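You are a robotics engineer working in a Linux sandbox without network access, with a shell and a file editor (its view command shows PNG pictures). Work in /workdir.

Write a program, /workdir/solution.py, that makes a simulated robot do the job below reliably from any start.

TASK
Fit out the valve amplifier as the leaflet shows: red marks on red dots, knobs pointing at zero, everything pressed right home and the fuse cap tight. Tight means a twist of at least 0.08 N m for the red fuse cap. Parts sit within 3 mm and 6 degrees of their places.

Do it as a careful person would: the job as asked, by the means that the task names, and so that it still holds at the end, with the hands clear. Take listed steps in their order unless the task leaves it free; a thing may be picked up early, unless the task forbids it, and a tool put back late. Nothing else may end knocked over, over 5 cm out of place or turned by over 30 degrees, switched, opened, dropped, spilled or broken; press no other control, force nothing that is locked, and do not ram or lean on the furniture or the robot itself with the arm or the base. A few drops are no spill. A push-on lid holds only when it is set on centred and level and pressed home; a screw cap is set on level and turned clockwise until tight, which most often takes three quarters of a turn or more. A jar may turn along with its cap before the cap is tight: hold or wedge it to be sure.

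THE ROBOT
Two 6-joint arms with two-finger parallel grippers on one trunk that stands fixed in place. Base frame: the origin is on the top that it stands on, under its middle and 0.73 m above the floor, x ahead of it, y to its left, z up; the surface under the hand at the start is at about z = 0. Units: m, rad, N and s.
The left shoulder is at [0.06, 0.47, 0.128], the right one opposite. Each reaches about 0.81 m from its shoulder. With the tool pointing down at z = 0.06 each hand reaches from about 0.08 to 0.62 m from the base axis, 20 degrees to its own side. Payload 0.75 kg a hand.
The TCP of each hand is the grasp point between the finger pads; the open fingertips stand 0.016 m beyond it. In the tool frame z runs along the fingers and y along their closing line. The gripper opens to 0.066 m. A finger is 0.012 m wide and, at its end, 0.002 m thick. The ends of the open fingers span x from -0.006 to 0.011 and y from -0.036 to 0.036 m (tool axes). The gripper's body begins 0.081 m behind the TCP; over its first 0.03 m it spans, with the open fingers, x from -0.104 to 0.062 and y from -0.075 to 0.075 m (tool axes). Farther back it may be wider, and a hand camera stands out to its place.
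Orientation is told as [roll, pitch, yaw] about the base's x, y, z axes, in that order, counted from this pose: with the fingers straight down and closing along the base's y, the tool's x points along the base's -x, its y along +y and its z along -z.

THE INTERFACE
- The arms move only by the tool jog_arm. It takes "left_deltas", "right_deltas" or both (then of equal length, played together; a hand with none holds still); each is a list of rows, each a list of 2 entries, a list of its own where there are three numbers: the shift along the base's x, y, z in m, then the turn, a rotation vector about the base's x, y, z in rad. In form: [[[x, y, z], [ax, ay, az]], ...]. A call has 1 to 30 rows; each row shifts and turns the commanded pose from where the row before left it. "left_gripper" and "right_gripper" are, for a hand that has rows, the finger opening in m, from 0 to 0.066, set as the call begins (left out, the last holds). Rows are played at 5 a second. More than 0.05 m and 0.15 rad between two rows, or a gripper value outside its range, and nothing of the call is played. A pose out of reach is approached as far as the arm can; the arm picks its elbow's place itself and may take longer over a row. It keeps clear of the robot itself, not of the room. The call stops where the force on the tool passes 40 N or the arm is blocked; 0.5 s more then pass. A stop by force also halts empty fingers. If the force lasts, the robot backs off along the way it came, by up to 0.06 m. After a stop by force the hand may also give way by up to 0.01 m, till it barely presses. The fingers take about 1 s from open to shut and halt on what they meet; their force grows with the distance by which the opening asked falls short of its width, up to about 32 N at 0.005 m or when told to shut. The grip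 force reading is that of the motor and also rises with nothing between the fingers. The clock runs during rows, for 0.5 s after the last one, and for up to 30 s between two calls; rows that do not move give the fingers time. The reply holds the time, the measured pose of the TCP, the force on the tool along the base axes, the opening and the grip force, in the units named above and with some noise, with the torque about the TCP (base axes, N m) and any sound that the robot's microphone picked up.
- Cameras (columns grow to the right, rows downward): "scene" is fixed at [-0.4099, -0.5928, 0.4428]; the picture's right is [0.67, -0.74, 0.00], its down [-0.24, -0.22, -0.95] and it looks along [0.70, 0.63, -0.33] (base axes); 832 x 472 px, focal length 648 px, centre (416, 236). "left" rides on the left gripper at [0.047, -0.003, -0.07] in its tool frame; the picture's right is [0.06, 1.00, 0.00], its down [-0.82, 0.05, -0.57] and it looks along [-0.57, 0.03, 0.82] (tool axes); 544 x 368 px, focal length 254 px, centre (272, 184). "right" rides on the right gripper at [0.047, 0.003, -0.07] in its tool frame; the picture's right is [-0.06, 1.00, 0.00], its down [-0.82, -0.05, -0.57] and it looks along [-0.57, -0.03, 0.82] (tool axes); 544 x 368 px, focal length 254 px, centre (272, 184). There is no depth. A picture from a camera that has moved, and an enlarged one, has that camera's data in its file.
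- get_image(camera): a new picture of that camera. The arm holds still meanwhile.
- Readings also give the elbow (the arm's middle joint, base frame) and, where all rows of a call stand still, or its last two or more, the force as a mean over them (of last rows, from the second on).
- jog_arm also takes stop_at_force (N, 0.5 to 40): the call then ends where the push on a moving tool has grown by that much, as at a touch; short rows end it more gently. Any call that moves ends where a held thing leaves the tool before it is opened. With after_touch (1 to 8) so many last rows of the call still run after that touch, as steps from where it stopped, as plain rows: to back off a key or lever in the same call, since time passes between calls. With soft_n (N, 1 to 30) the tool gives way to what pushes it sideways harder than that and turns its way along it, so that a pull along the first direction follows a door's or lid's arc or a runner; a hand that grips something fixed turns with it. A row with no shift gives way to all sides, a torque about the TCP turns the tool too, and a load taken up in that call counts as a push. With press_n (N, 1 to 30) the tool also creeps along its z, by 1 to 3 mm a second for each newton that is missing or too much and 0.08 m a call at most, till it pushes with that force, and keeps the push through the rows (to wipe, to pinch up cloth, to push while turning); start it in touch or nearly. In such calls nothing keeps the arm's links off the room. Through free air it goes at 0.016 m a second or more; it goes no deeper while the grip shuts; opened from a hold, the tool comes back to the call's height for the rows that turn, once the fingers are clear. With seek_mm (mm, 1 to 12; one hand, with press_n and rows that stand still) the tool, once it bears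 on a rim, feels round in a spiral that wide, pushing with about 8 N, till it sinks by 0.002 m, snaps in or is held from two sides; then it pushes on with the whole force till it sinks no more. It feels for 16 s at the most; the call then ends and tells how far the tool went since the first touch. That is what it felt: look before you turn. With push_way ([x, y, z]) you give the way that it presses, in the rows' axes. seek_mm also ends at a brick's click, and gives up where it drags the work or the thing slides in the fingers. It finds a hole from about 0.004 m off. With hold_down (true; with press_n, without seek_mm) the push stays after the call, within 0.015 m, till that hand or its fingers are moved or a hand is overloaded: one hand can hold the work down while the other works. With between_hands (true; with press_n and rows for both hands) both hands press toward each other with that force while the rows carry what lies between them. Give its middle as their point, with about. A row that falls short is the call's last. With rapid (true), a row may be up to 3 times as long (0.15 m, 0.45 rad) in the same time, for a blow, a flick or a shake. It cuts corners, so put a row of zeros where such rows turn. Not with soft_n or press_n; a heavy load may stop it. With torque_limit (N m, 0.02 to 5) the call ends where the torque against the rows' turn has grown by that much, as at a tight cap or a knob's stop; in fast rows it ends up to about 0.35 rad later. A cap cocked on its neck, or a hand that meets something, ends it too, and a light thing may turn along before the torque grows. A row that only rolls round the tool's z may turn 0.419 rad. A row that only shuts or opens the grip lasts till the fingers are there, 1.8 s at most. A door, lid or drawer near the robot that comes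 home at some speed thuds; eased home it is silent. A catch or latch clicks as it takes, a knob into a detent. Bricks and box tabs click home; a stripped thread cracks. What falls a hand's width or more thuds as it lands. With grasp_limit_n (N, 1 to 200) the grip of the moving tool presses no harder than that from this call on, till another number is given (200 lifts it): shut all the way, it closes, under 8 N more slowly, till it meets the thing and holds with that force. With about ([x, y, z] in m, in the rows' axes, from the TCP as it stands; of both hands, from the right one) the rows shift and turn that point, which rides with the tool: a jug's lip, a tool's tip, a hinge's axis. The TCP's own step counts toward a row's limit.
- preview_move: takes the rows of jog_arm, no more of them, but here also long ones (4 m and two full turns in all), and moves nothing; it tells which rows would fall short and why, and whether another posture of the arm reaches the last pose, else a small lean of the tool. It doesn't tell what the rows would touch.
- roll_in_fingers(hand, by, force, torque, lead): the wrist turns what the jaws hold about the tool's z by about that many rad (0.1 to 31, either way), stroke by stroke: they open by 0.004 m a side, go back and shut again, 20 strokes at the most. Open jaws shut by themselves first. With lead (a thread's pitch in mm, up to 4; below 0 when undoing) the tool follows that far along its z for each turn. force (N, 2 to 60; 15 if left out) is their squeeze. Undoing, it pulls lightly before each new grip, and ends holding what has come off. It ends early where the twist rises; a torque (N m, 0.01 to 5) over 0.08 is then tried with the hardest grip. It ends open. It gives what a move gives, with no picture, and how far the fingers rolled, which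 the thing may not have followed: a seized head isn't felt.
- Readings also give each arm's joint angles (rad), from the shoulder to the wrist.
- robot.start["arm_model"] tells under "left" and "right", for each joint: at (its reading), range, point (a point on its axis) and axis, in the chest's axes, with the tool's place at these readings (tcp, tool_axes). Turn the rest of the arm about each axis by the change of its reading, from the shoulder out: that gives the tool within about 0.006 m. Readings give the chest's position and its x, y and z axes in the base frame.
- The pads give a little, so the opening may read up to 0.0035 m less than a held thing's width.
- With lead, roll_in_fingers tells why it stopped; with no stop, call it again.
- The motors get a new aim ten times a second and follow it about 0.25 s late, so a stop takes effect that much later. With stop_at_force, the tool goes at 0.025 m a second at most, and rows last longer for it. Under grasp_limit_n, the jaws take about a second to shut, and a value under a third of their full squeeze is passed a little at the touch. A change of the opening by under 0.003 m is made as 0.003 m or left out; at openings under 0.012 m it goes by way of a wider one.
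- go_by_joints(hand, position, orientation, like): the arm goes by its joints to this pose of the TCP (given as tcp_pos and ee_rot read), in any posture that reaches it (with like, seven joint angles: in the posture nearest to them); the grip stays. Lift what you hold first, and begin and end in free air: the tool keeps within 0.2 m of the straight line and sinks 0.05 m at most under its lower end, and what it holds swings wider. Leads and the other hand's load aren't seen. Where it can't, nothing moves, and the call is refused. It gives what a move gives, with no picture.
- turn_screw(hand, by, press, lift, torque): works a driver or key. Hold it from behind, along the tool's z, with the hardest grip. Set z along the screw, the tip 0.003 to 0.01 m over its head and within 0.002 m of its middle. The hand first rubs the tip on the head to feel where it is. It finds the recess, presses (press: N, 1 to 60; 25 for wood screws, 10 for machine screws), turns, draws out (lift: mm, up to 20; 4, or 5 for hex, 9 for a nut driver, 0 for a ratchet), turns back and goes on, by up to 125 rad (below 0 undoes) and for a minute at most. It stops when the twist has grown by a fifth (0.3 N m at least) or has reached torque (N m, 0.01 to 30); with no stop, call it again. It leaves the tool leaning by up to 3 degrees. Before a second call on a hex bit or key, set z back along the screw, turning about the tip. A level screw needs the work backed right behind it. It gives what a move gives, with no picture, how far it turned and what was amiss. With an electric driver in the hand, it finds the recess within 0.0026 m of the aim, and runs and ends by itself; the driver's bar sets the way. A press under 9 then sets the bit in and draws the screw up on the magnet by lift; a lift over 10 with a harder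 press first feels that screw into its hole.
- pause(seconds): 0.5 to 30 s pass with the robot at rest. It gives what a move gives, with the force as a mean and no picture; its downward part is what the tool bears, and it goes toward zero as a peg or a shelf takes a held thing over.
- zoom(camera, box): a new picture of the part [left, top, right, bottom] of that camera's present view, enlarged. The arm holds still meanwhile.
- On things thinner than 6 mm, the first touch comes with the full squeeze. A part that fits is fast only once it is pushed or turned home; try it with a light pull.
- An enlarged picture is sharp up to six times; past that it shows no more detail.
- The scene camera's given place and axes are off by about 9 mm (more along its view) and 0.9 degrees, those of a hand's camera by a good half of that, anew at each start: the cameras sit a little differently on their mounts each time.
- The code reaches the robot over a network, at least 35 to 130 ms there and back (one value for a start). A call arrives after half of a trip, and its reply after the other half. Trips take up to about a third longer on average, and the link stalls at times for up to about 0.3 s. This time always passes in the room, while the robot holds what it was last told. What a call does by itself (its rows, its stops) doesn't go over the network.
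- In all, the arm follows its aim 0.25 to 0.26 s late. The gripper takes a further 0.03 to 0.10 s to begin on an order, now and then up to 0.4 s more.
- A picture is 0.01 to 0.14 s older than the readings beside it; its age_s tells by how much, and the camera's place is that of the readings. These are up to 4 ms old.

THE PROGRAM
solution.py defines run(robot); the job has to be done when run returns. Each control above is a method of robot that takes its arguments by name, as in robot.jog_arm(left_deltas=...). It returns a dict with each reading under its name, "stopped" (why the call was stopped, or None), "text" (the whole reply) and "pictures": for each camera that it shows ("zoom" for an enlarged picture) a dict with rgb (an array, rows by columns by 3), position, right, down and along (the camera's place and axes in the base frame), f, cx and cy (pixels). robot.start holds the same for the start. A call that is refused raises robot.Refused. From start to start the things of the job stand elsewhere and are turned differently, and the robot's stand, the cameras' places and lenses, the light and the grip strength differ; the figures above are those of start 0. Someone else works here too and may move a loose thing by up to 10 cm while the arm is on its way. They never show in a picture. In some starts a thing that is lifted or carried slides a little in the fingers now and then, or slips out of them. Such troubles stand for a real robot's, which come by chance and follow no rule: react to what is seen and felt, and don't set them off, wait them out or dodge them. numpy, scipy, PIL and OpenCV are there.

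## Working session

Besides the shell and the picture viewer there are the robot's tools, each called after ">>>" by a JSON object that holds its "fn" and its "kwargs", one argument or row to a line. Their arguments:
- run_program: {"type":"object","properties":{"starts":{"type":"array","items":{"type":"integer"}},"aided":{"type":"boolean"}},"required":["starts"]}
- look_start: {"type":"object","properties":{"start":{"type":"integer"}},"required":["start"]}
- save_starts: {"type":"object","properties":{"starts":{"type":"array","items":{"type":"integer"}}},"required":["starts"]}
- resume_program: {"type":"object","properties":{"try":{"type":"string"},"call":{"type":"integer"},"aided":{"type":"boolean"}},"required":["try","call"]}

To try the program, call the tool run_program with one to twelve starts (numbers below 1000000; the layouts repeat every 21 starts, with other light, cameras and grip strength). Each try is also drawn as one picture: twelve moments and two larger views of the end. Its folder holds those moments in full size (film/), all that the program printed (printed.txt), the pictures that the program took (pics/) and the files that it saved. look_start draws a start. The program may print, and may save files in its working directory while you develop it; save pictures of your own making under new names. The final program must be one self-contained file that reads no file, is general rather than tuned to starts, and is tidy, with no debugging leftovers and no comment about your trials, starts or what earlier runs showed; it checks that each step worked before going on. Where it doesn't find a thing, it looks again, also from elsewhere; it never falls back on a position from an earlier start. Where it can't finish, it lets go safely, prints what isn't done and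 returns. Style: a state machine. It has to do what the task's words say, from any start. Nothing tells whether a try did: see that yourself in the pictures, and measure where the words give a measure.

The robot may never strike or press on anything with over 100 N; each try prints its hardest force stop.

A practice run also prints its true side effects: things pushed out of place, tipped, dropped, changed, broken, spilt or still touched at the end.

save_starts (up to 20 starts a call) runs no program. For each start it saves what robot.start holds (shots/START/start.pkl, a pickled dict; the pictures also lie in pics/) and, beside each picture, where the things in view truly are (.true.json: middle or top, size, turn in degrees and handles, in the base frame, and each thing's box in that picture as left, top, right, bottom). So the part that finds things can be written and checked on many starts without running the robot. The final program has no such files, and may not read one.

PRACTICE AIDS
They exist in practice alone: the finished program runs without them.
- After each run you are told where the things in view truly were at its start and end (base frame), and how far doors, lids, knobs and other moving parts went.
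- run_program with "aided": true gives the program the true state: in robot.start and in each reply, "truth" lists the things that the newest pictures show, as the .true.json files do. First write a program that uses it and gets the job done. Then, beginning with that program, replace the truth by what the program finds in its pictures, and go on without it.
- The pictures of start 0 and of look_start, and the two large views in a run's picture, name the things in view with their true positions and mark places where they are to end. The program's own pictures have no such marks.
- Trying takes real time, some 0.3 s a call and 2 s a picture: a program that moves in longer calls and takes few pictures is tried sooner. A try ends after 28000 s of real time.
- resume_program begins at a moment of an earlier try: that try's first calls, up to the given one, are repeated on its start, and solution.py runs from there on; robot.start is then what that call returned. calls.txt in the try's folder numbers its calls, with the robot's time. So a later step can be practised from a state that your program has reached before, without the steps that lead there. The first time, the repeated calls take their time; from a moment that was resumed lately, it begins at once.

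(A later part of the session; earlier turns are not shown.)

```bash
cd /workdir && cat src/54_shapes.py src/56_fitting.py src/58_things.py
```

```text
# ------------------------------------------------------------------------------------------------
# What the things look like. Each is a set of convex pieces, sizes in mm. A part's frame has z up
# and its mark toward -y, and its origin in the face that it sits on when it is home.
# ------------------------------------------------------------------------------------------------

# How a piece differs from what is round it, as weights of log R, G and B; None: in any way.
LOOKS = {"dark": (0.0, -0.5, -0.5), "bright": (0.4, 0.4, 0.2), "red": (0.7, -0.7, 0.0),
         "blue": (-0.7, 0.0, 0.7), "wood": (1.0, 0.0, -1.0), "cream": (1.1, 1.1, -1.7), "any": None}


class Piece:
    """A solid piece hides all behind it, a glass one only the solid pieces, a flat one nothing."""

    def __init__(self, corners, look, weight=1.0, make="solid"):
        self.corners, self.look, self.weight, self.make = MM * np.array(corners, float), look, weight, make
        if make != "flat":
            self.faces = np.unique(ConvexHull(self.corners).equations.round(6), axis=0)

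    def hides(self, eye, points):
        """Whether the piece lies between the eye and each of the points."""
        start = self.faces[:, :3] @ eye + self.faces[:, 3] + 0.15 * MM
        slope = (points - eye) @ self.faces[:, :3].T
        share = -start / np.where(slope == 0, 1e-12, slope)
        return np.where(slope < 0, share, 0).max(1) < np.where(slope >= 0, share, 1).min(1).clip(max=1)


def lathe(profile, x=0.0, y=0.0, sides=32):
    """The corners of a round piece; the profile lists heights and radii."""
    return [[x + r * np.cos(a), y + r * np.sin(a), z] for z, r in profile for a in circle(sides)]


def brick(xs, ys, zs):
    return list(itertools.product(xs, ys, zs))


def bar(start, end, radius):
    solid = rod(start, end, radius)
    return moved(solid.pose, lathe([(-solid.half[2], radius), (solid.half[2], radius)], sides=12))


def pins(places, depth=16, radius=1.55):
    return [Piece(lathe([(-depth, 0.5), (2.5 - depth, radius), (0, radius)], *place / MM, sides=12), "bright", 0.7)
            for place in places]


def red_rib(radius, bottom, top):
    return Piece(brick((-2, 2), (-radius - 0.6, -radius + 0.2), (bottom, top)), "red", 3.0)


def mica(height):
    return Piece(lathe([(height - 0.35, 11), (height + 0.35, 11)]), "bright", 0.7, make="flat")


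def glass(profile):
    return Piece(lathe(profile), "any", 0.4, "glass")


@dataclass(eq=False)
class Shape:
    """The body looks the same all round its z axis, if there are marks; the marks tell its turn."""
    body: list
    marks: list = field(default_factory=list)

    @property
    def pieces(self):
        return self.body + self.marks

    @cached_property
    def corners(self):
        return np.vstack([piece.corners for piece in self.pieces])

    @cached_property
    def middle(self):
        return (self.corners.min(0) + self.corners.max(0)) / 2


def knob_shape(radius):
    return Shape([Piece(lathe([(0, radius + 1.7), (2.5, radius + 1.7)]), "cream"),
                  Piece(lathe([(2.5, radius), (17.8, radius), (19, radius - 1.2)]), "cream", 0.7),
                  Piece(lathe([(19, radius - 1.2)]), "bright", make="flat")],
                 [Piece(brick((-0.8, 0.8), (-radius + 0.5, -1), (19, 19.15)), "dark", 3.0),
                  Piece(brick((-0.8, 0.8), (-radius - 0.3, -radius), (3, 18)), "dark", 2.0)])


def guard_shape():
    feet = [(-77, -28), (77, -28), (77, 28), (-77, 28)]
    return Shape([Piece(bar((*foot, 0), (*foot, 104.5), 3.5), "dark") for foot in feet]
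                 + [Piece(bar((*a, z), (*b, z), 1.8), "dark", 0.5) for a, b in zip(feet, feet[1:] + feet[:1])
                    for z in (26, 52, 78)]
                 + [Piece(brick((-81, 81), (-31.5, 31.5), (104.5, 106.5)), "dark"),
                    Piece(brick((-24, 24), (-6, 6), (118, 132)), "wood", 3.0)]
                 + [Piece(brick((x - 3, x + 3), (-23, 23), (106.5,)), "bright", 0.5, make="flat")
                    for x in np.arange(-5.5, 6) * 11.85]
                 + pins(MM * np.array(feet), 11, 2.0))


VALVE_BASE = Piece(lathe([(0, 14.4), (0.8, 15.2), (20, 15.2)]), "dark", 1.5)
SMALL_VALVE_SHAPE = Shape([VALVE_BASE, glass([(20, 13.4), (24, 14), (62, 14), (69, 11), (73, 3)]), mica(31.5), mica(54)],
                          [red_rib(15.2, 2, 14), *pins(VALVE_PINS)])
LARGE_VALVE_SHAPE = Shape([VALVE_BASE, glass([(20, 13.5), (48, 18.8), (55, 19.4), (64, 16.8), (72, 13.3)]),
                           glass([(72, 13.3), (81, 12.5), (88, 8), (91, 2)]), mica(30), mica(72)],
                          [red_rib(15.2, 2, 14), *pins(VALVE_PINS)])
CAPACITOR_SHAPE = Shape([Piece(lathe([(0, 14.6), (0.8, 15.4), (14, 15.4)]), "dark"),
                         Piece(lathe([(14, 16.8), (60, 16.8), (62, 15)]), "blue")],
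                        [red_rib(15.4, 1, 13), *pins(CAPACITOR_PINS)])
FUSE_SHAPE = Shape([Piece(lathe([(0, 3.15), (32, 3.15)], sides=16), "any")])
CAP_SHAPE = Shape([Piece(lathe([(0, 10.8), (20.5, 10.8), (22, 9.5)]), "red")])
LARGE_KNOB_SHAPE, SMALL_KNOB_SHAPE, GUARD_SHAPE = knob_shape(15.8), knob_shape(10.8), guard_shape()

BLOCK_TOP, FUSE_BLOCK_TOP = 21 * MM, 16 * MM
BLOCK_HOLES = MM * np.array([[x, y, 21] for x in (-33, 33) for y in (-33, 33)])
VALVE_BLOCK_SHAPE = Shape([Piece(brick((-62, 62), (-62, 62), (0, 21)), "wood")]
                          + [Piece(lathe([(21, 12)], x, y), "dark", make="flat") for x, y, _ in BLOCK_HOLES / MM])
FUSE_BLOCK_SHAPE = Shape([Piece(brick((-20, 20), (-20, 20), (0, 16)), "wood"),
                          Piece(brick((-20, 20), (-20, 20), (16,)), "bright", make="flat")])
HOLDER_SHAPE = Shape([Piece(lathe([(0, 10), (5, 10)]), "dark"), Piece(lathe([(5, 6.5), (11, 6.5)]), "any")])
LEAFLET_SHAPE = Shape([Piece([[x, y, z] for x in (-210, 210) for y, z in ((-96, 2), (96, 265))], "bright", make="flat")])
# ------------------------------------------------------------------------------------------------
# Fitting a shape's outlines to the edges in pictures
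# ------------------------------------------------------------------------------------------------

CLEAR_EDGE = 0.12


@dataclass
class Outline:
    """Points on the outlines of pieces: in the room, in the picture, and their outward normals."""
    points: np.ndarray
    pixels: np.ndarray
    normals: np.ndarray
    owners: np.ndarray


def outline(view, pieces, pose, spacing, hiders=None, floor=-1.0):
    """The outlines that the view can show of the pieces, but for what lies below the floor."""
    camera = inverse(pose) @ view.pose
    points, normals, owners = [], [], []
    for index, piece in enumerate(pieces):
        pixels = view.project(piece.corners, camera)
        ring = cv2.convexHull(pixels.astype(np.float32), returnPoints=False).ravel()
        ring = np.append(ring, ring[0])
        depth = np.maximum((piece.corners[ring] - place(camera)) @ camera[:3, 2], 0.02)
        sides = np.diff(pixels[ring], axis=0)
        run = np.concatenate([[0], np.cumsum(length(sides) * (depth[1:] + depth[:-1]) / 2 / view.focal + 1e-9)])
        count = max(4, int(run[-1] / spacing))
        marks = (np.arange(count) + 0.5) * run[-1] / count
        side = np.searchsorted(run, marks) - 1
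        share = ((marks - run[side]) / (run[side + 1] - run[side]))[:, None]
        points.append(piece.corners[ring[side]] * (1 - share) + piece.corners[ring[side + 1]] * share)
        normals.append(unit(sides[side][:, ::-1] * [1, -1]))
        owners.append(np.full(count, index))
    points, normals, owners = np.vstack(points), np.vstack(normals), np.concatenate(owners)
    placed = moved(pose, points)
    pixels = view.project(placed)
    seen = view.shows(pixels) & (placed[:, 2] > floor)
    solid = np.array([piece.make == "solid" for piece in pieces])[owners]
    for piece in pieces if hiders is None else hiders:
        exposed = seen & solid if piece.make == "glass" else seen
        if piece.make != "flat" and exposed.any():
            seen[exposed] = ~piece.hides(place(camera), points[exposed])
    return Outline(placed[seen], pixels[seen], normals[seen], owners[seen])


def contrast(pieces, owners, drops):
    """How well the changes of log colour from inside to outside (n x ... x 3) suit each piece's look."""
    weights = np.float32([LOOKS[piece.look] or (0, 0, 0) for piece in pieces])[owners]
    weights = weights.reshape(len(owners), *[1] * (drops.ndim - 2), 3)
    return np.where(weights.any(-1), (drops * weights).sum(-1), length(drops) * 0.7)


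def edge_candidates(view, pieces, line, reach):
    """For each outline point the strongest few edges across it: their distances (m) and strengths."""
    scale = view.focal / np.maximum((line.points - place(view.pose)) @ view.pose[:3, 2], 0.02)
    step = max(0.7, np.median(scale) * reach / 14)
    count = int(np.median(scale) * reach / step) + 4
    steps = np.arange(-count, count + 1) * step
    across = line.pixels[:, None] + steps[:, None] * line.normals[:, None]
    along = line.normals[:, None, ::-1] * [-1, 1] * np.maximum(1, 0.4 * MM * scale)[:, None, None]
    profile = sum(sample(view.logs(step * 0.7), across + k * along) for k in (-1, 0, 1)) / 3
    drops = (profile[:, :-4] + 2 * profile[:, 1:-3] - 2 * profile[:, 3:-1] - profile[:, 4:]) / 3
    response = contrast(pieces, line.owners, drops) * view.shows_well(across[:, 2:-2])
    before, at, after = response[:, :-2], response[:, 1:-1], response[:, 2:]
    strength = np.where((at > before) & (at >= after) & (at > 0), at ** 2 / (at ** 2 + CLEAR_EDGE ** 2), 0)
    offsets = (steps[3:-3] + peak_offset(before, at, after) * step) / scale[:, None]
    best = np.argsort(-strength, 1)[:, :5]
    return np.take_along_axis(offsets, best, 1), np.take_along_axis(strength, best, 1), scale


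@dataclass
class Fit:
    """A fitted pose; support tells for each piece what share of its outline lay on edges."""
    pose: np.ndarray
    score: float = 0.0
    support: np.ndarray = None
    amount: np.ndarray = None


def fit_outlines(views, pieces, pose, frame, doubt, reaches, floor=-1.0, start=None):
    """Fits the pieces to the views' edges.

    The pose is what is expected, within doubt (six numbers, in the frame); the search begins at
    start, or there, and reaches less far in each round.
    """
    x = np.zeros(6) if start is None else numbers(inverse(frame) @ start @ inverse(pose) @ frame)
    weights = np.array([piece.weight for piece in pieces])
    spacing = max(1.2 * MM, length(np.ptp(np.vstack([piece.corners for piece in pieces]), axis=0)) / 60)
    for reach in reaches:
        current = frame @ motion(x)
        rows = []
        for view in views:
            line = outline(view, pieces, current @ inverse(frame) @ pose, spacing, floor=floor)
            if len(line.owners) >= 4:
                offsets, strengths, scale = edge_candidates(view, pieces, line, reach)
                local = moved(inverse(current), line.points)
                nudged = [view.project(moved(frame @ motion(x + 1e-5 * nudge), local)) for nudge in np.eye(6)]
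                slopes = np.einsum("knd,nd->nk", nudged - line.pixels, line.normals) / 1e-5 / scale[:, None]
                rows.append((offsets, strengths, slopes, line.owners, np.maximum(0.2 * MM, 0.6 / scale)))
        if not rows:
            return Fit(pose, 0.0, np.zeros(len(pieces)), np.zeros(len(pieces)))
        offsets, strengths, slopes, owners, noise = map(np.concatenate, zip(*rows))
        change = np.zeros(6)
        for share in np.geomspace(1 / 2, 1 / 6, 8):
            blur = np.maximum(noise, reach * share)
            belief = strengths * np.exp(-0.5 * ((offsets - (slopes @ change)[:, None]) / blur[:, None]) ** 2)
            total = belief.sum(1) + 1e-9
            trust = 0.3 * weights[owners] * total / (total + 0.15) / blur ** 2
            normal = slopes.T @ (slopes * trust[:, None]) + np.diag(1 / np.square(doubt))
            change = np.linalg.solve(normal, slopes.T @ (trust * (belief * offsets).sum(1) / total)
                                     - x / np.square(doubt))
        x = x + change
    misses = (offsets - (slopes @ change)[:, None]) / (1.6 * noise[:, None])
    hits = (strengths * np.exp(-0.5 * misses ** 2)).max(1)
    amount = np.bincount(owners, minlength=len(pieces)) * spacing
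    support = np.bincount(owners, hits, len(pieces)) * spacing / (amount + 1e-9)
    score = (support * amount) @ weights / (amount @ weights)
    return Fit(frame @ motion(x) @ inverse(frame) @ pose, score, support, amount)


def scan_outline(view, pieces, poses, shifts, cell, hiders=None, floor=-1.0, spacing=None):
    """How strongly edges support each pose moved by each shift: poses by shifts, in metres of outline."""
    weights = np.array([piece.weight for piece in pieces])
    spacing = spacing or 1.5 * cell
    scale = view.focal / length(place(poses[0]) - place(view.pose))
    step = max(1.0, 0.7 * cell * scale)
    logs = view.logs(0.6 * step)
    scores = np.zeros((len(poses), len(shifts)))
    for index, pose in enumerate(poses):
        line = outline(view, pieces, pose, spacing, hiders, floor)
        if len(line.owners):
            pixels = view.project(line.points[:, None] + shifts)
            normals = step * line.normals[:, None]
            drop = contrast(pieces, line.owners, sample(logs, pixels - normals) - sample(logs, pixels + normals))
            gain = drop * np.abs(drop) / (drop ** 2 + CLEAR_EDGE ** 2) * view.shows_well(pixels)
            scores[index] = spacing * weights[line.owners] @ (np.maximum(gain, -0.3) - 0.15)
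    return scores


def best_turn(views, shape, pose, floor=-1.0, turns=circle(72)):
    """The pose turned about its own z so that the marks fit best."""
    poses = pose @ turn("z", turns)
    scores = sum(scan_outline(view, shape.marks, poses, np.zeros((1, 3)), 0.8 * MM, shape.pieces, floor)[:, 0]
                 for view in views)
    return poses[scores.argmax()]
# ------------------------------------------------------------------------------------------------
# The kinds of things, how they rest and how they are held
# ------------------------------------------------------------------------------------------------

@dataclass
class Stance:
    """A way to rest: the pose over the point of the table under the middle, and the turns that look unlike."""
    pose: np.ndarray
    turns: np.ndarray
    floor: float = -1.0


def stance(shape, leaning=0.0, turns=(0.0,), lowest=0.0, floor=-1.0):
    pose = turn("x", leaning * DEG) @ shift(-shape.middle * UP)
    return Stance(shift(UP * (lowest - moved(pose, shape.corners)[:, 2].min())) @ pose, np.array(turns), floor)


@dataclass
class Hold:
    """A grip across the z axis, in mm: its height, how far the TCP stands back, the thing's width.

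    The fingertips stay above the lowest height.
    """
    height: float
    back: float
    width: float
    azimuths: np.ndarray = field(default_factory=lambda: circle(24))
    cost: float = 0.0
    lowest: float = 0.0


@dataclass(eq=False)
class Kind:
    """A kind of thing.

    spot: the look and the radius of the patch by which it is noticed from afar
    depth: the way from its first touch at its place till it is home
    stop: the height over home at which the hand's push ends; below zero for a part that snaps in
    push: the most force that it gets on that way
    headroom: how far over its place it is brought first
    side_view: how far from its axis the holding hand's camera has to be to see it well
    swing: how far it may swing between the pads from one look to the next
    """
    name: str
    shape: Shape
    solids: list
    stances: list
    spot: tuple
    holds: list = field(default_factory=list)
    depth: float = 0.0
    stop: float = -3 * MM
    push: float = 0.0
    headroom: float = 0.03
    side_view: float = 1e-6
    swing: float = 0.1

    @cached_property
    def balls(self):
        return np.vstack([solid.balls() for solid in self.solids])

    @cached_property
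    def size(self):
        return length(np.ptp(self.shape.corners, axis=0))


def plug_in(name, shape, radius, top, leaning, look, holds):
    stances = [stance(shape, lowest=BLOCK_TOP - 16 * MM, floor=BLOCK_TOP - 0.5 * MM), stance(shape, leaning, circle(36))]
    return Kind(name, shape, [cylinder(radius, 0, top), cylinder(0.011, -0.016, 0)], stances, (look, 0.02), holds,
                depth=16 * MM, push=29.0, side_view=0.06)


def knob(name, shape, radius):
    holds = [Hold(height, back, 2 * radius, cost=cost, lowest=3)
             for height, back, cost in ((12, 8, 0.0), (13, 10, 0.2), (15, 11, 0.5))]
    return Kind(name, shape, [cylinder(radius * MM, 0, 0.019)], [stance(shape)], ("bright", radius * MM), holds,
                depth=10 * MM, push=29.0, swing=0.05)


SMALL_VALVE = plug_in("small valve", SMALL_VALVE_SHAPE, 0.015, 0.073, 91, "dark",
                      [Hold(36, 0, 28), Hold(36, 6, 28, cost=0.1), Hold(52, 0, 28, cost=0.2)])
LARGE_VALVE = plug_in("large valve", LARGE_VALVE_SHAPE, 0.0194, 0.091, 86, "dark",
                      [Hold(54, 0, 38.8), Hold(54, 5, 38.8, cost=0.1)])
CAPACITOR = plug_in("capacitor", CAPACITOR_SHAPE, 0.0168, 0.062, 90, "blue",
                    [Hold(32, 0, 33.6), Hold(32, 5, 33.6, cost=0.1), Hold(46, 0, 33.6, cost=0.2)])
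FUSE = Kind("fuse", FUSE_SHAPE, [cylinder(3.2 * MM, 0, 0.032)],
            [stance(FUSE_SHAPE, lowest=5 * MM, floor=FUSE_BLOCK_TOP), stance(FUSE_SHAPE, 90, circle(36)[:18])],
            ("bright", 0.005), [Hold(27, 11, 6.3)], depth=22 * MM, stop=9 * MM, push=5.0, side_view=0.08)
CAP = Kind("fuse cap", CAP_SHAPE, [cylinder(0.011, 0, 0.022)], [stance(CAP_SHAPE)], ("red", 0.011),
           [Hold(14, 6, 21.6)], depth=6 * MM, stop=MM, push=5.0, swing=0.02)
LARGE_KNOB, SMALL_KNOB = knob("large knob", LARGE_KNOB_SHAPE, 15.8), knob("small knob", SMALL_KNOB_SHAPE, 10.8)
GUARD = Kind("guard", GUARD_SHAPE, [box([-0.081, -0.032, -0.011], [0.081, 0.032, 0.1065]),
                                    box([-0.024, -0.006, 0.1065], [0.024, 0.006, 0.132])],
             [stance(GUARD_SHAPE, 0, circle(48)[:24]), stance(GUARD_SHAPE, 90, circle(48))], ("dark", 0.05),
             [Hold(125, 4, 12, circle(2)), Hold(125, 5, 48, circle(2) + np.pi / 2, cost=0.5)],
             depth=11 * MM, push=31.0, headroom=0.1)
VALVE_BLOCK = Kind("valve block", VALVE_BLOCK_SHAPE, [box([-0.062, -0.062, 0], [0.062, 0.062, BLOCK_TOP])],
                   [stance(VALVE_BLOCK_SHAPE, 0, circle(48)[:12])], ("wood", 0.06))
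FUSE_BLOCK = Kind("fuse block", FUSE_BLOCK_SHAPE, [box([-0.02, -0.02, 0], [0.02, 0.02, FUSE_BLOCK_TOP])],
                  [stance(FUSE_BLOCK_SHAPE, 0, circle(32)[:8])], ("wood", 0.02))
LEAFLET = Kind("leaflet", LEAFLET_SHAPE,
               [box([-0.215, -0.1, -0.01], [0.215, 0.1, 0.012]),
                box([-0.215, 0, -0.2], [0.215, 0.332, 0.005]).at(shift([0, -0.096, 0]) @ turn("x", 54 * DEG))],
               [stance(LEAFLET_SHAPE, 0, DEG * np.arange(-110, -69, 2.0), 2 * MM)], ("bright", 0.1))
CAMERA_ON_TOOL = np.array([0.047, 0.0, -0.07])
FINGERTIP = MM * np.array([[-4, 0, 16], [9, 0, 16]])
PLUG_INS = SMALL_VALVE, LARGE_VALVE, CAPACITOR


def holes_for(kind, things):
    """The mouths of the blocks' holes in which a kind of part can stand."""
    block, holes = (FUSE_BLOCK, [UP * FUSE_BLOCK_TOP]) if kind is FUSE else (VALVE_BLOCK, BLOCK_HOLES)
    return [hole for thing in things if thing.kind is block for hole in moved(flattened(thing.pose), holes)]


@dataclass(eq=False)
class Thing:
    """A thing in the room. It has a home, in the chassis frame, once it is fitted."""
    kind: Kind
    pose: np.ndarray
    home: np.ndarray = None

    @property
    def middle(self):
        return place(self.pose, self.kind.shape.middle)

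    @property
    def solids(self):
        return [solid.at(self.pose) for solid in self.kind.solids]

    @property
    def bodies(self):
        """The corners of each piece that can hide something."""
        return [moved(self.pose, piece.corners) for piece in self.kind.shape.body]


@dataclass
class Step:
    """A part and its place in the chassis frame; the turns are those that will do there."""
    kind: Kind
    home: np.ndarray
    turns: np.ndarray = field(default_factory=lambda: np.zeros(1))

    @property
    def homes(self):
        return self.home @ turn("z", self.turns)


STEPS = [Step(SMALL_VALVE, shift([*VALVE_SOCKETS[0], SOCKET_TOP])),
         Step(SMALL_VALVE, shift([*VALVE_SOCKETS[1], SOCKET_TOP])),
         Step(LARGE_VALVE, shift([*VALVE_SOCKETS[2], SOCKET_TOP])),
         Step(CAPACITOR, shift([*CAPACITOR_SOCKET, SOCKET_TOP])),
         Step(FUSE, shift([*FUSE_HOLDER, PLATE - 11 * MM]), circle(24)),
         Step(CAP, shift([*FUSE_HOLDER, PLATE + 5 * MM]), circle(24)),
         Step(LARGE_KNOB, shift([*SHAFTS[0], PLATE + 2 * MM])),
         Step(SMALL_KNOB, shift([*SHAFTS[1], PLATE + 2 * MM])),
         Step(GUARD, shift([*JACKS.mean(0), PLATE + MM]), circle(2))]


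@dataclass
class Grip:
    """The tool's pose in a thing's frame, the open fingers' gap, and the thing's width and height there."""
    pose: np.ndarray
    gap: float
    cost: float
    width: float = 0.0
    height: float = 0.0


def grips_for(thing):
    """The grips that close level on the thing as it rests and keep the hand clear of it.

    A grip costs more if it leans, or if the hand's camera would see the thing only from its end.
    """
    upward = np.arctan2(thing.pose[2, 1], thing.pose[2, 0]) if thing.kind is not GUARD else 0.0
    grips = []
    for hold in thing.kind.holds:
        azimuth, tilt = grid(hold.azimuths + upward, DEG * np.arange(-75, 76, 7.5))
        poses = shift(UP * hold.height * MM) @ pointing(azimuth, tilt, 0) @ shift(-UP * hold.back * MM)
        costs = hold.cost + 0.6 * (tilt / (45 * DEG)) ** 2
        costs += 4 * np.maximum(1 - length(place(poses, CAMERA_ON_TOOL)[:, :2]) / thing.kind.side_view, 0).clip(max=0.5)
        gap = min(hold.width * MM + 0.024, WIDE_OPEN)
        batch = [Grip(pose, gap, cost, hold.width * MM, hold.height * MM) for pose, cost in zip(poses, costs)]
        room = clearance(*placed_balls(poses, gripper_balls(gap)), thing.kind.solids)
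        level = np.abs((thing.pose @ poses)[:, 2, 1]) < 0.08
        lowest = moved(poses, FINGERTIP)[..., 2].min(1)
        grips += itertools.compress(batch, level & (room > 2 * MM) & (lowest > hold.lowest * MM))
    return grips


def presses_for(kind):
    """The poses in which the fingertips, nearly shut, bear on the top of a part."""
    azimuth, tilt, roll = grid(circle(8), DEG * np.array([0, 10, 20, 30]), circle(12))
    poses = shift(UP * kind.shape.corners[:, 2].max()) @ pointing(azimuth, tilt, roll) @ shift(-FINGERTIP.mean(0))
    return [Grip(pose, 4 * MM, (angle / (15 * DEG)) ** 2) for pose, angle in zip(poses, tilt)]
```

```bash
cd /workdir && cat src/60_looking.py src/62_examining.py src/64_finding.py src/70_cell.py
```

```text
# ------------------------------------------------------------------------------------------------
# Where to look from, and finding out how the arms and cameras truly sit
# ------------------------------------------------------------------------------------------------

# Things are looked at this far above the picture's middle, where the fingers are not in the way.
SIGHT_LINE = turn("x", 23 * DEG)


def vantages(arm, target, distances, tilts, azimuths=circle(12), rolls=circle(12)):
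    """Postures in reach that look at the target, with the distance, tilt and azimuth of each."""
    distance, tilt, azimuth, roll = grid(distances, tilts, azimuths, rolls)
    cameras = (shift(target) @ pointing(azimuth, tilt, roll) @ shift(-distance[:, None] * UP)
               @ inverse(SIGHT_LINE))
    joints = arm.solve(cameras @ inverse(arm.mount), margin=0.06)
    good = np.isfinite(joints[:, 0])
    return joints[good], distance[good], tilt[good], azimuth[good]


def in_sight(arm, joints, points):
    """For each posture, which points show in the picture beside the open fingers."""
    local = moved(inverse(tool_pose(arm.side, joints) @ arm.mount), points)
    across, down = np.moveaxis(local[..., :2] / np.maximum(local[..., 2:], 1e-3), -1, 0)
    inside = (np.abs(across) < 0.98) & (np.abs(down) < 0.67)
    return inside & ((down < -0.24) | (np.abs(across - 0.04) < 0.26 + 0.3 * np.maximum(down, 0)))


def calibrate(arms, sightings, chassis):
    """Fits the joints' offsets and the cameras' mounts to sightings of the chassis.

    A sighting is a view and the camera's pose in the chassis frame. The chassis lies flat on the
    table and stays put from one sighting to the next, but for a jump when someone moves it.
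    Returns how far each sighting disagrees, in mm.
    """
    mounts = [arm.given_mount for arm in arms]
    owners = np.array([arms.index(view.arm) for view, _ in sightings])
    motors = np.array([view.motors for view, _ in sightings])
    seen = inverse(np.array([camera for _, camera in sightings])) @ shift(UP * PLATE)
    level = shift(UP * PLATE)
    weights = np.array([1, 1, 1, 0.25, 0.25, 0.25]) / MM
    spread = np.tile([0.05, 0.02, 0.02, 0.06, 0.04, 0.06, 0.004, 0.004, 0.008, 0.012, 0.012, 0.012], len(arms))

    def plates(x):
        poses = np.empty_like(seen)
        for index, (arm, own) in enumerate(zip(arms, x.reshape(-1, 12))):
            mine = owners == index
            poses[mine] = tool_pose(arm.side, motors[mine] + own[:6]) @ mounts[index] @ motion(own[6:]) @ seen[mine]
        return inverse(chassis @ level) @ poses

    def misses(x, scale):
        errors = numbers(plates(x)) * weights
        groups = [errors[:, 2:5]] + [(errors[step:] - errors[:-step])[:, [0, 1, 5]] / 2 for step in (1, 2, 3)]
        softened = [group / (1 + (group ** 2).sum(1, keepdims=True) / scale ** 2) ** 0.45 for group in groups]
        return np.concatenate([group.ravel() / 0.4 for group in softened] + [x / spread])

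    x = np.zeros(12 * len(arms))
    for scale in (30, 8, 3, 1.5):
        x = least_squares(misses, x, x_scale=spread, args=(scale,), method="lm").x
    for arm, mount, own in zip(arms, mounts, x.reshape(-1, 12)):
        arm.offsets, arm.mount = own[:6], mount @ motion(own[6:])
    return length((numbers(plates(x)) * weights)[:, 2:5])
# ------------------------------------------------------------------------------------------------
# Fitting things at rest and things in a hand
# ------------------------------------------------------------------------------------------------

GOOD_FIT, FAIR_FIT, PLAIN_FIT = 0.3, 0.35, 0.5


def upright(pose):
    return lean(pose) < 45 * DEG


def floor_under(thing):
    """The height below which a thing that stands in a block is hidden."""
    return thing.kind.stances[0].floor if upright(thing.pose) else -1.0


def fit_resting(views, thing, reaches, slack=0.01, marks=False):
    """Fits a thing that rests as before, up to about the slack from where it was."""
    shape = thing.kind.shape
    if upright(thing.pose):
        frame, tumble = on_table(*thing.middle[:2], heading(thing.pose), thing.middle[2]), (0.01, 0.01)
    else:
        frame = on_table(*thing.middle[:2], np.arctan2(thing.pose[1, 2], thing.pose[0, 2]), thing.middle[2])
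        tumble = (0.15 if marks else 0.005, 0.015)
    spin = 0.2 if marks or not upright(thing.pose) or len(thing.kind.stances[0].turns) > 1 else 1e-4
    return fit_outlines(views, shape.pieces if marks else shape.body, thing.pose, frame,
                        [slack, slack, 1.2 * MM, *tumble, spin], reaches, floor_under(thing))


def find_near(views, kind, point, radius, stances=None, cell=2 * MM):
    """The best fit of a thing of that kind, resting in any way, within the radius of the point."""
    steps = np.arange(-round(radius / cell), round(radius / cell) + 1) * cell
    shifts = plane(steps, steps, 0.0).reshape(-1, 3)
    fits = []
    for rest in stances or kind.stances:
        poses = on_table(point[0], point[1], rest.turns) @ rest.pose
        scores = sum(scan_outline(view, kind.shape.body, poses, shifts, cell, floor=rest.floor,
                                  spacing=max(1.5 * cell, kind.size / 30)) for view in views[:2])
        best_pose, best_shift = np.unravel_index(scores.argmax(), scores.shape)
        guess = Thing(kind, shift(shifts[best_shift]) @ poses[best_pose])
        fits.append(fit_resting(views, guess, (2.5 * cell, 3 * MM, 1.5 * MM)))
    return max(fits, key=lambda fit: fit.score)


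def mark_shown(fit, shape):
    """Whether the fit found the mark that tells a part's turn."""
    index = len(shape.body)
    return fit.support[index] > 0.45 and fit.amount[index] > 0.012


def fit_held(views, thing, grip, reaches, slack=1.0, floor=-1.0):
    """Fits a part that the fingers hold; it can slide and swing between the pads, and roll a little."""
    tool = thing.pose @ grip.pose
    centre, across = place(thing.pose, UP * grip.height), tool[:3, 1]
    frame = shift(centre)
    frame[:3, 2] = thing.pose[:3, 2]
    frame[:3, 0] = unit(np.cross(across, frame[:3, 2]))
    frame[:3, 1] = np.cross(frame[:3, 2], frame[:3, 0])
    roll = 0.15 if thing.kind.shape.marks else 0.015
    doubt = [4 * MM * slack, 1.5 * MM, 5 * MM * slack, 0.015, thing.kind.swing * slack, roll]
    return fit_outlines(views, thing.kind.shape.pieces, thing.pose, frame, doubt, reaches, floor)
# ------------------------------------------------------------------------------------------------
# Finding things anywhere on the table: spots of the right colour and size, then fits of the shape
# ------------------------------------------------------------------------------------------------

MAP_CELL = 4 * MM
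MAP_XS, MAP_YS = np.arange(-0.04, 0.66, MAP_CELL), np.arange(-0.54, 0.54, MAP_CELL)
# What there is to find, look-alikes together; a second board like the leaflet's may stand by.
INVENTORY = [(LEAFLET, LEAFLET), (GUARD,), (VALVE_BLOCK,), (FUSE_BLOCK,), (CAPACITOR,), (CAP,),
             (LARGE_KNOB, SMALL_KNOB), (SMALL_VALVE, SMALL_VALVE, LARGE_VALVE), (FUSE,)]


def seen_from_above(view, height):
    """The view's log colours on a level map, less the table's, and where the map is seen."""
    pixels = view.project(plane(MAP_XS, MAP_YS, height))
    logs, shown = sample(view.logs(1.2), pixels), view.shows_well(pixels)
    table = np.median(logs[shown], axis=0) if shown.any() else 0
    return (logs - table) * shown[..., None], np.float32(shown)


def likely_spots(views, look, radius, height, count):
    """The points at that height round which a patch of that radius has the look most."""
    total, weight = 0.0, 0.5
    for view in views:
        logs, shown = seen_from_above(view, height)
        channel = logs @ np.float32(LOOKS[look])
        (inner, cover), (outer, wide_cover) = ([cv2.GaussianBlur(image, (0, 0), share * radius / MAP_CELL)
                                                for image in (channel, shown)] for share in (0.6, 1.6))
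        total = total + inner - cover * outer / (wide_cover + 1e-6)
        weight = weight + cover
    response = total / weight
    peaks = (response == cv2.dilate(response, np.ones((int(radius / MAP_CELL) * 2 + 3,) * 2))) & (response > 0.05)
    return plane(MAP_XS, MAP_YS, height)[peaks][np.argsort(-response[peaks])[:count]]


def best_views(views, thing, count):
    """The views that show most of a thing."""
    points = moved(thing.pose, thing.kind.balls[:, :3])
    shares = np.array([view.shows_well(view.project(points)).mean() for view in views])
    ranks = shares - 0.3 * np.array([length(place(view.pose) - thing.middle) for view in views])
    return [views[index] for index in np.argsort(-ranks)[:count] if shares[index] > max(0.6 * shares.max(), 0.1)]


def candidates(views, bare_views, kind, things):
    """Yields fits of a kind of thing wherever there may be one: in a block, or at a likely spot."""
    guesses = []
    for rest in kind.stances:
        if rest.floor > 0:
            guesses += [(0, hole, rest, 4 * MM, views) for hole in holes_for(kind, things)]
        else:
            spots = likely_spots(bare_views, *kind.spot, place(rest.pose, kind.shape.middle)[2], 4 if kind.size > 0.15 else 9)
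            guesses += [(rank, spot, rest, 0.008 + kind.size / 4, bare_views) for rank, spot in enumerate(spots)]
    for _, point, rest, radius, usable in sorted(guesses, key=lambda guess: guess[0]):
        near = best_views(usable, Thing(kind, on_table(*point[:2], 0) @ rest.pose), 3)
        if near:
            yield find_near(near, kind, point, radius, [rest], max(2.5 * MM, radius / 12))


def identify(views, bare_views, kinds, things):
    """Finds one thing for each of some kinds that may look alike, each at a place of its own."""
    places, options = [], {}
    for kind in dict.fromkeys(kinds):
        for fit in candidates(views, bare_views, kind, things):
            middle = Thing(kind, fit.pose).middle
            index = next((i for i, other in enumerate(places) if length(other - middle) < kind.size / 3), len(places))
            places += [middle] * (index == len(places))
            options[kind, index] = max(options.get((kind, index), fit), fit, key=lambda option: option.score)
            if len(kinds) == 1 and fit.score > PLAIN_FIT:
                break
    fits = [[options.get((kind, index), Fit(None)) for index in range(len(places))] for kind in kinds]
    scores = np.reshape([[fit.score for fit in row] for row in fits], (len(kinds), len(places)))
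    trace("identify", kinds=kinds, scores=scores, places=places)
    return [Thing(kinds[row], fits[row][column].pose) for row, column in zip(*linear_sum_assignment(scores, True))
            if scores[row, column] > FAIR_FIT]


def find_clutter(views):
    """Boxes round what stands out from the table in all views; what is broad is taken to be tall."""
    maps = [seen_from_above(view, 0.008) for view in views]
    strange = np.min([np.where(shown > 0, np.abs(logs).max(-1), np.inf) for logs, shown in maps], 0)
    occupied, solids = np.uint8(np.isfinite(strange) & (strange > 0.5)), []
    for breadth, height in ((0.012, 0.035), (0.06, 0.15)):
        disc = cv2.getStructuringElement(cv2.MORPH_ELLIPSE, (round(breadth / MAP_CELL),) * 2)
        patches = cv2.morphologyEx(occupied, cv2.MORPH_OPEN, disc, borderValue=0)
        for contour in cv2.findContours(patches, cv2.RETR_EXTERNAL, cv2.CHAIN_APPROX_SIMPLE)[0]:
            middle, sides, angle = cv2.minAreaRect(contour)
            x, y = np.array([MAP_XS[0], MAP_YS[0]]) + MAP_CELL * np.array(middle)
            solids.append(Solid(on_table(x, y, angle * DEG), (*(MAP_CELL * (np.array(sides) + 1) / 2), height)))
    return solids


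def take_stock(views, known):
    """The things that the views show beside the known ones, and boxes round whatever else is there."""
    things, bare_views = list(known), views
    for group in INVENTORY:
        kinds = list(group)
        for thing in known:
            if thing.kind in kinds:
                kinds.remove(thing.kind)
        found = identify(views, bare_views, kinds, things) if kinds else []
        bare_views = [view.without([solid.corners for thing in found for solid in thing.solids]) for view in bare_views]
        things += found
    return things, find_clutter(bare_views)
# ------------------------------------------------------------------------------------------------
# The work cell: both arms and what is known about the things round them
# ------------------------------------------------------------------------------------------------

UNSURVEYED = [box([-0.1, -0.7, 0], [0.8, 0.7, 0.15]), box([0.52, -0.25, 0], [0.8, 0.36, 0.27])]


class Cell:
    """With unrest above zero, choices stray from the cheapest, so that a new try differs from the last."""

    def __init__(self, robot):
        self.link = Link(robot)
        self.arms = [Arm(self.link, name) for name in SIDES]
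        self.chassis = None
        self.things = []
        self.clutter = UNSURVEYED
        self.random = np.random.default_rng(0)
        self.unrest = 0.0

    def varied(self, costs):
        return costs + self.unrest * self.random.random(np.shape(costs))

    def other(self, arm):
        return self.arms[1 - self.arms.index(arm)]

    def nearest(self, point):
        return min(self.arms, key=lambda arm: length(point - shoulder_of(arm.side)))

    @property
    def holder(self):
        return next((arm for arm in self.arms if arm.held), None)

    @property
    def fitted(self):
        return [thing for thing in self.things if thing.home is not None]

    def loose(self, kind):
        return [thing for thing in self.things if thing.kind is kind and thing.home is None]

    def set_chassis(self, pose):
        self.chassis = flattened(pose)
        for thing in self.fitted:
            thing.pose = self.chassis @ thing.home

    # Free space

    def furniture(self, but=None):
        """The solids that stand on the table."""
        held = [arm.held for arm in self.arms]
        solids = [solid for thing in self.things if thing is not but and thing not in held for solid in thing.solids]
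        if self.chassis is not None:
            solids += [solid.at(self.chassis) for solid in CHASSIS_SOLIDS]
        return [*solids, *ROBOT_BODY, *WORK_LIMITS, *self.clutter]

    def solids(self, arm):
        other = self.other(arm)
        carried = other.carried().solids if other.held else []
        return [TABLE, *self.furniture(), *arm_solids(other, other.joints), *carried]

    def room(self, arm):
        """How far the arm and its load are from everything else."""
        return arm_clearance(arm, arm.joints[None], self.solids(arm), arm.gap, arm.load)[0]

    def go(self, arm, goal, gap=None, more=()):
        """Takes the arm through free space to the goal joints."""
        width = arm.gap if gap is None else max(gap, arm.gap)
        for path, pace in routes(arm, goal, [*self.solids(arm), *more], width, arm.load, self.random):
            if arm.can_follow(path):
                return arm.follow(path, min(pace, 0.7 if arm.held else 1.0), gap)
        arm.refused.append(goal)
        raise NoWay(f"no free way for the {arm.name} arm")

    def go_to_best(self, arm, postures, costs, more=(), margin=0.025):
        """Goes to the cheapest free posture that there is a way to; returns its index."""
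        order = np.argsort(self.varied(costs))
        gap = None if arm.held else WIDE_OPEN
        solids = [*self.solids(arm), *more]
        free = (index for batch in np.array_split(order, len(order) // 60 + 1)
                for index in batch[arm_clearance(arm, postures[batch], solids, gap or arm.gap, arm.load) > margin])
        for index in itertools.islice((index for index in free if arm.leeway(postures[index]) > 0), 5):
            try:
                self.go(arm, postures[index], gap)
                return index
            except NoWay:
                continue
        raise NoWay(f"no free posture for the {arm.name} arm")

    def park(self, arm):
        rest = np.array([0.15 * -arm.side, -0.6, 1.85, 0, 1.7, 0]) + arm.offsets
        if np.abs(arm.joints - rest)[:3].max() > 0.1:
            self.go(arm, rest)

    # Looking round

    def sees(self, arm, joints, points, but=None, more=()):
        """For each posture, which of the points show in the picture with nothing in front of them."""
        eyes, which = np.unique(place(tool_pose(arm.side, joints) @ arm.mount).round(3), axis=0, return_inverse=True)
        steps = np.geomspace(0.008, 0.2, 18)[:, None]
        rays = points[:, None] + unit(eyes[:, None] - points)[:, :, None] * steps
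        clear = clearance(rays, np.zeros(len(steps)), [*self.furniture(but), *more]) > 0
        return clear[which.ravel()] & in_sight(arm, joints, points)

    def find_chassis(self, arm, doubt):
        """Looks where the chassis was, then over the middle of the table, till it shows."""
        places = [(0.34, 0.0), (0.42, 0.05), (0.25, 0.0), (0.34, 0.15), (0.34, -0.15)]
        for x, y in places if self.chassis is None else [self.chassis[:2, 3], *places]:
            joints, _, tilt, _ = vantages(arm, [x, y, PLATE], [0.36], DEG * np.array([10, 20, 30]))
            area = plane(x + np.linspace(-0.15, 0.15, 5), y + np.linspace(-0.2, 0.2, 5), PLATE).reshape(-1, 3)
            costs = 0.1 * travel(arm.joints, joints) + tilt - 3 * in_sight(arm, joints, area).mean(1)
            self.go_to_best(arm, joints, costs, UNSURVEYED)
            chassis, seen = search_chassis(arm.look(), doubt, self.chassis)
            if len(seen) >= 6:
                chassis, seen = search_chassis(arm.look(moved(chassis, SPOT_PLACES), 0.02), doubt, chassis)
            trace("chassis", count=len(seen), chassis=chassis, arm=arm)
            if len(seen) >= 14:
                return self.set_chassis(chassis)
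        raise Setback("the chassis is nowhere to be seen")

    def sight_chassis(self, arm, wanted=9):
        """Sightings of the chassis from postures as unlike each other as can be."""
        joints, *_ = vantages(arm, place(self.chassis, [-0.035, 0, PLATE]), [0.25, 0.31, 0.38],
                              DEG * np.array([8, 20, 32, 42]), circle(16), circle(16))
        shown = in_sight(arm, joints, moved(self.chassis, SPOT_PLACES)).mean(1)
        sightings, visited = [], [arm.joints]
        for _ in range(2 * wanted):
            novelty = np.min([length((joints - other) * [3, 2, 2, 2, 2, 0.5]) for other in visited], 0)
            costs = 0.15 * travel(arm.joints, joints) - novelty + 6 * np.maximum(0.85 - shown, 0)
            visited.append(joints[self.go_to_best(arm, joints, costs)])
            view = arm.look(moved(self.chassis, SPOT_PLACES), 0.045)
            found, seen = search_chassis(view, UNCALIBRATED)
            if len(seen) >= 20:
                sightings.append((view, inverse(found) @ view.pose))
                self.set_chassis(found)
            if len(sightings) == wanted:
                return sightings
        raise Setback(f"the {arm.name} camera saw the chassis too seldom")

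    def calibrate(self):
        sightings = []
        for arm in self.arms:
            self.park(self.other(arm))
            self.find_chassis(arm, UNCALIBRATED)
            sightings += self.sight_chassis(arm)
        errors = calibrate(self.arms, sightings, self.chassis)
        trace("calibrated", errors=errors.round(1))
        if np.percentile(errors, 75) > 2.0:
            raise Setback("the sightings of the chassis disagree")
        view, camera = sightings[-1]
        arm = view.arm
        self.set_chassis(tool_pose(arm.side, view.motors + arm.offsets) @ arm.mount @ inverse(camera))

    def overviews(self, arm):
        """Views that together cover the arm's half of the table, with all that is known left out."""
        cells = plane(np.arange(0.0, 0.58, 0.03), arm.side * np.arange(-0.06, 0.5, 0.03), 0.02).reshape(-1, 3)
        cells = cells[np.min([solid.distance(cells) for solid in ROBOT_BODY], 0) > 0]
        targets = plane([0.08, 0.2, 0.32, 0.44, 0.52], arm.side * np.array([0.05, 0.2, 0.35]), 0.0).reshape(-1, 3)
        targets[:, :2] += min(self.unrest, 0.04) * self.random.normal(size=(len(targets), 2))
        joints = np.vstack([vantages(arm, target, [0.36], DEG * np.array([5, 18, 30]), circle(6))[0] for target in targets])
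        sight = place(tool_pose(arm.side, joints) @ arm.mount)[:, None] - cells
        covers = in_sight(arm, joints, cells) & (unit(sight)[..., 2] > np.cos(42 * DEG))
        other = self.other(arm)
        known = [*ROBOT_BODY, *(solid.at(self.chassis) for solid in CHASSIS_SOLIDS), *arm_solids(other, other.joints)]
        need, views = np.ones(len(cells)), []
        while (need == 1).mean() > 0.02 and len(views) < 8:
            index = self.go_to_best(arm, joints, 3 * travel(arm.joints, joints) - covers @ need)
            parts = self.fitted + [hand.carried() for hand in self.arms if hand.held]
            views.append(arm.look().without([solid.corners for solid in known + [s for part in parts for s in part.solids]]))
            need[covers[index]] *= 0.15
        return views

    def survey(self):
        """Finds anew all that is loose on the table."""
        self.clutter, views = UNSURVEYED, []
        for arm in self.arms:
            self.park(self.other(arm))
            views += self.overviews(arm)
        self.things, self.clutter = take_stock(views, self.fitted + [arm.held for arm in self.arms if arm.held])
        trace("survey", views=views, cell=self)
```

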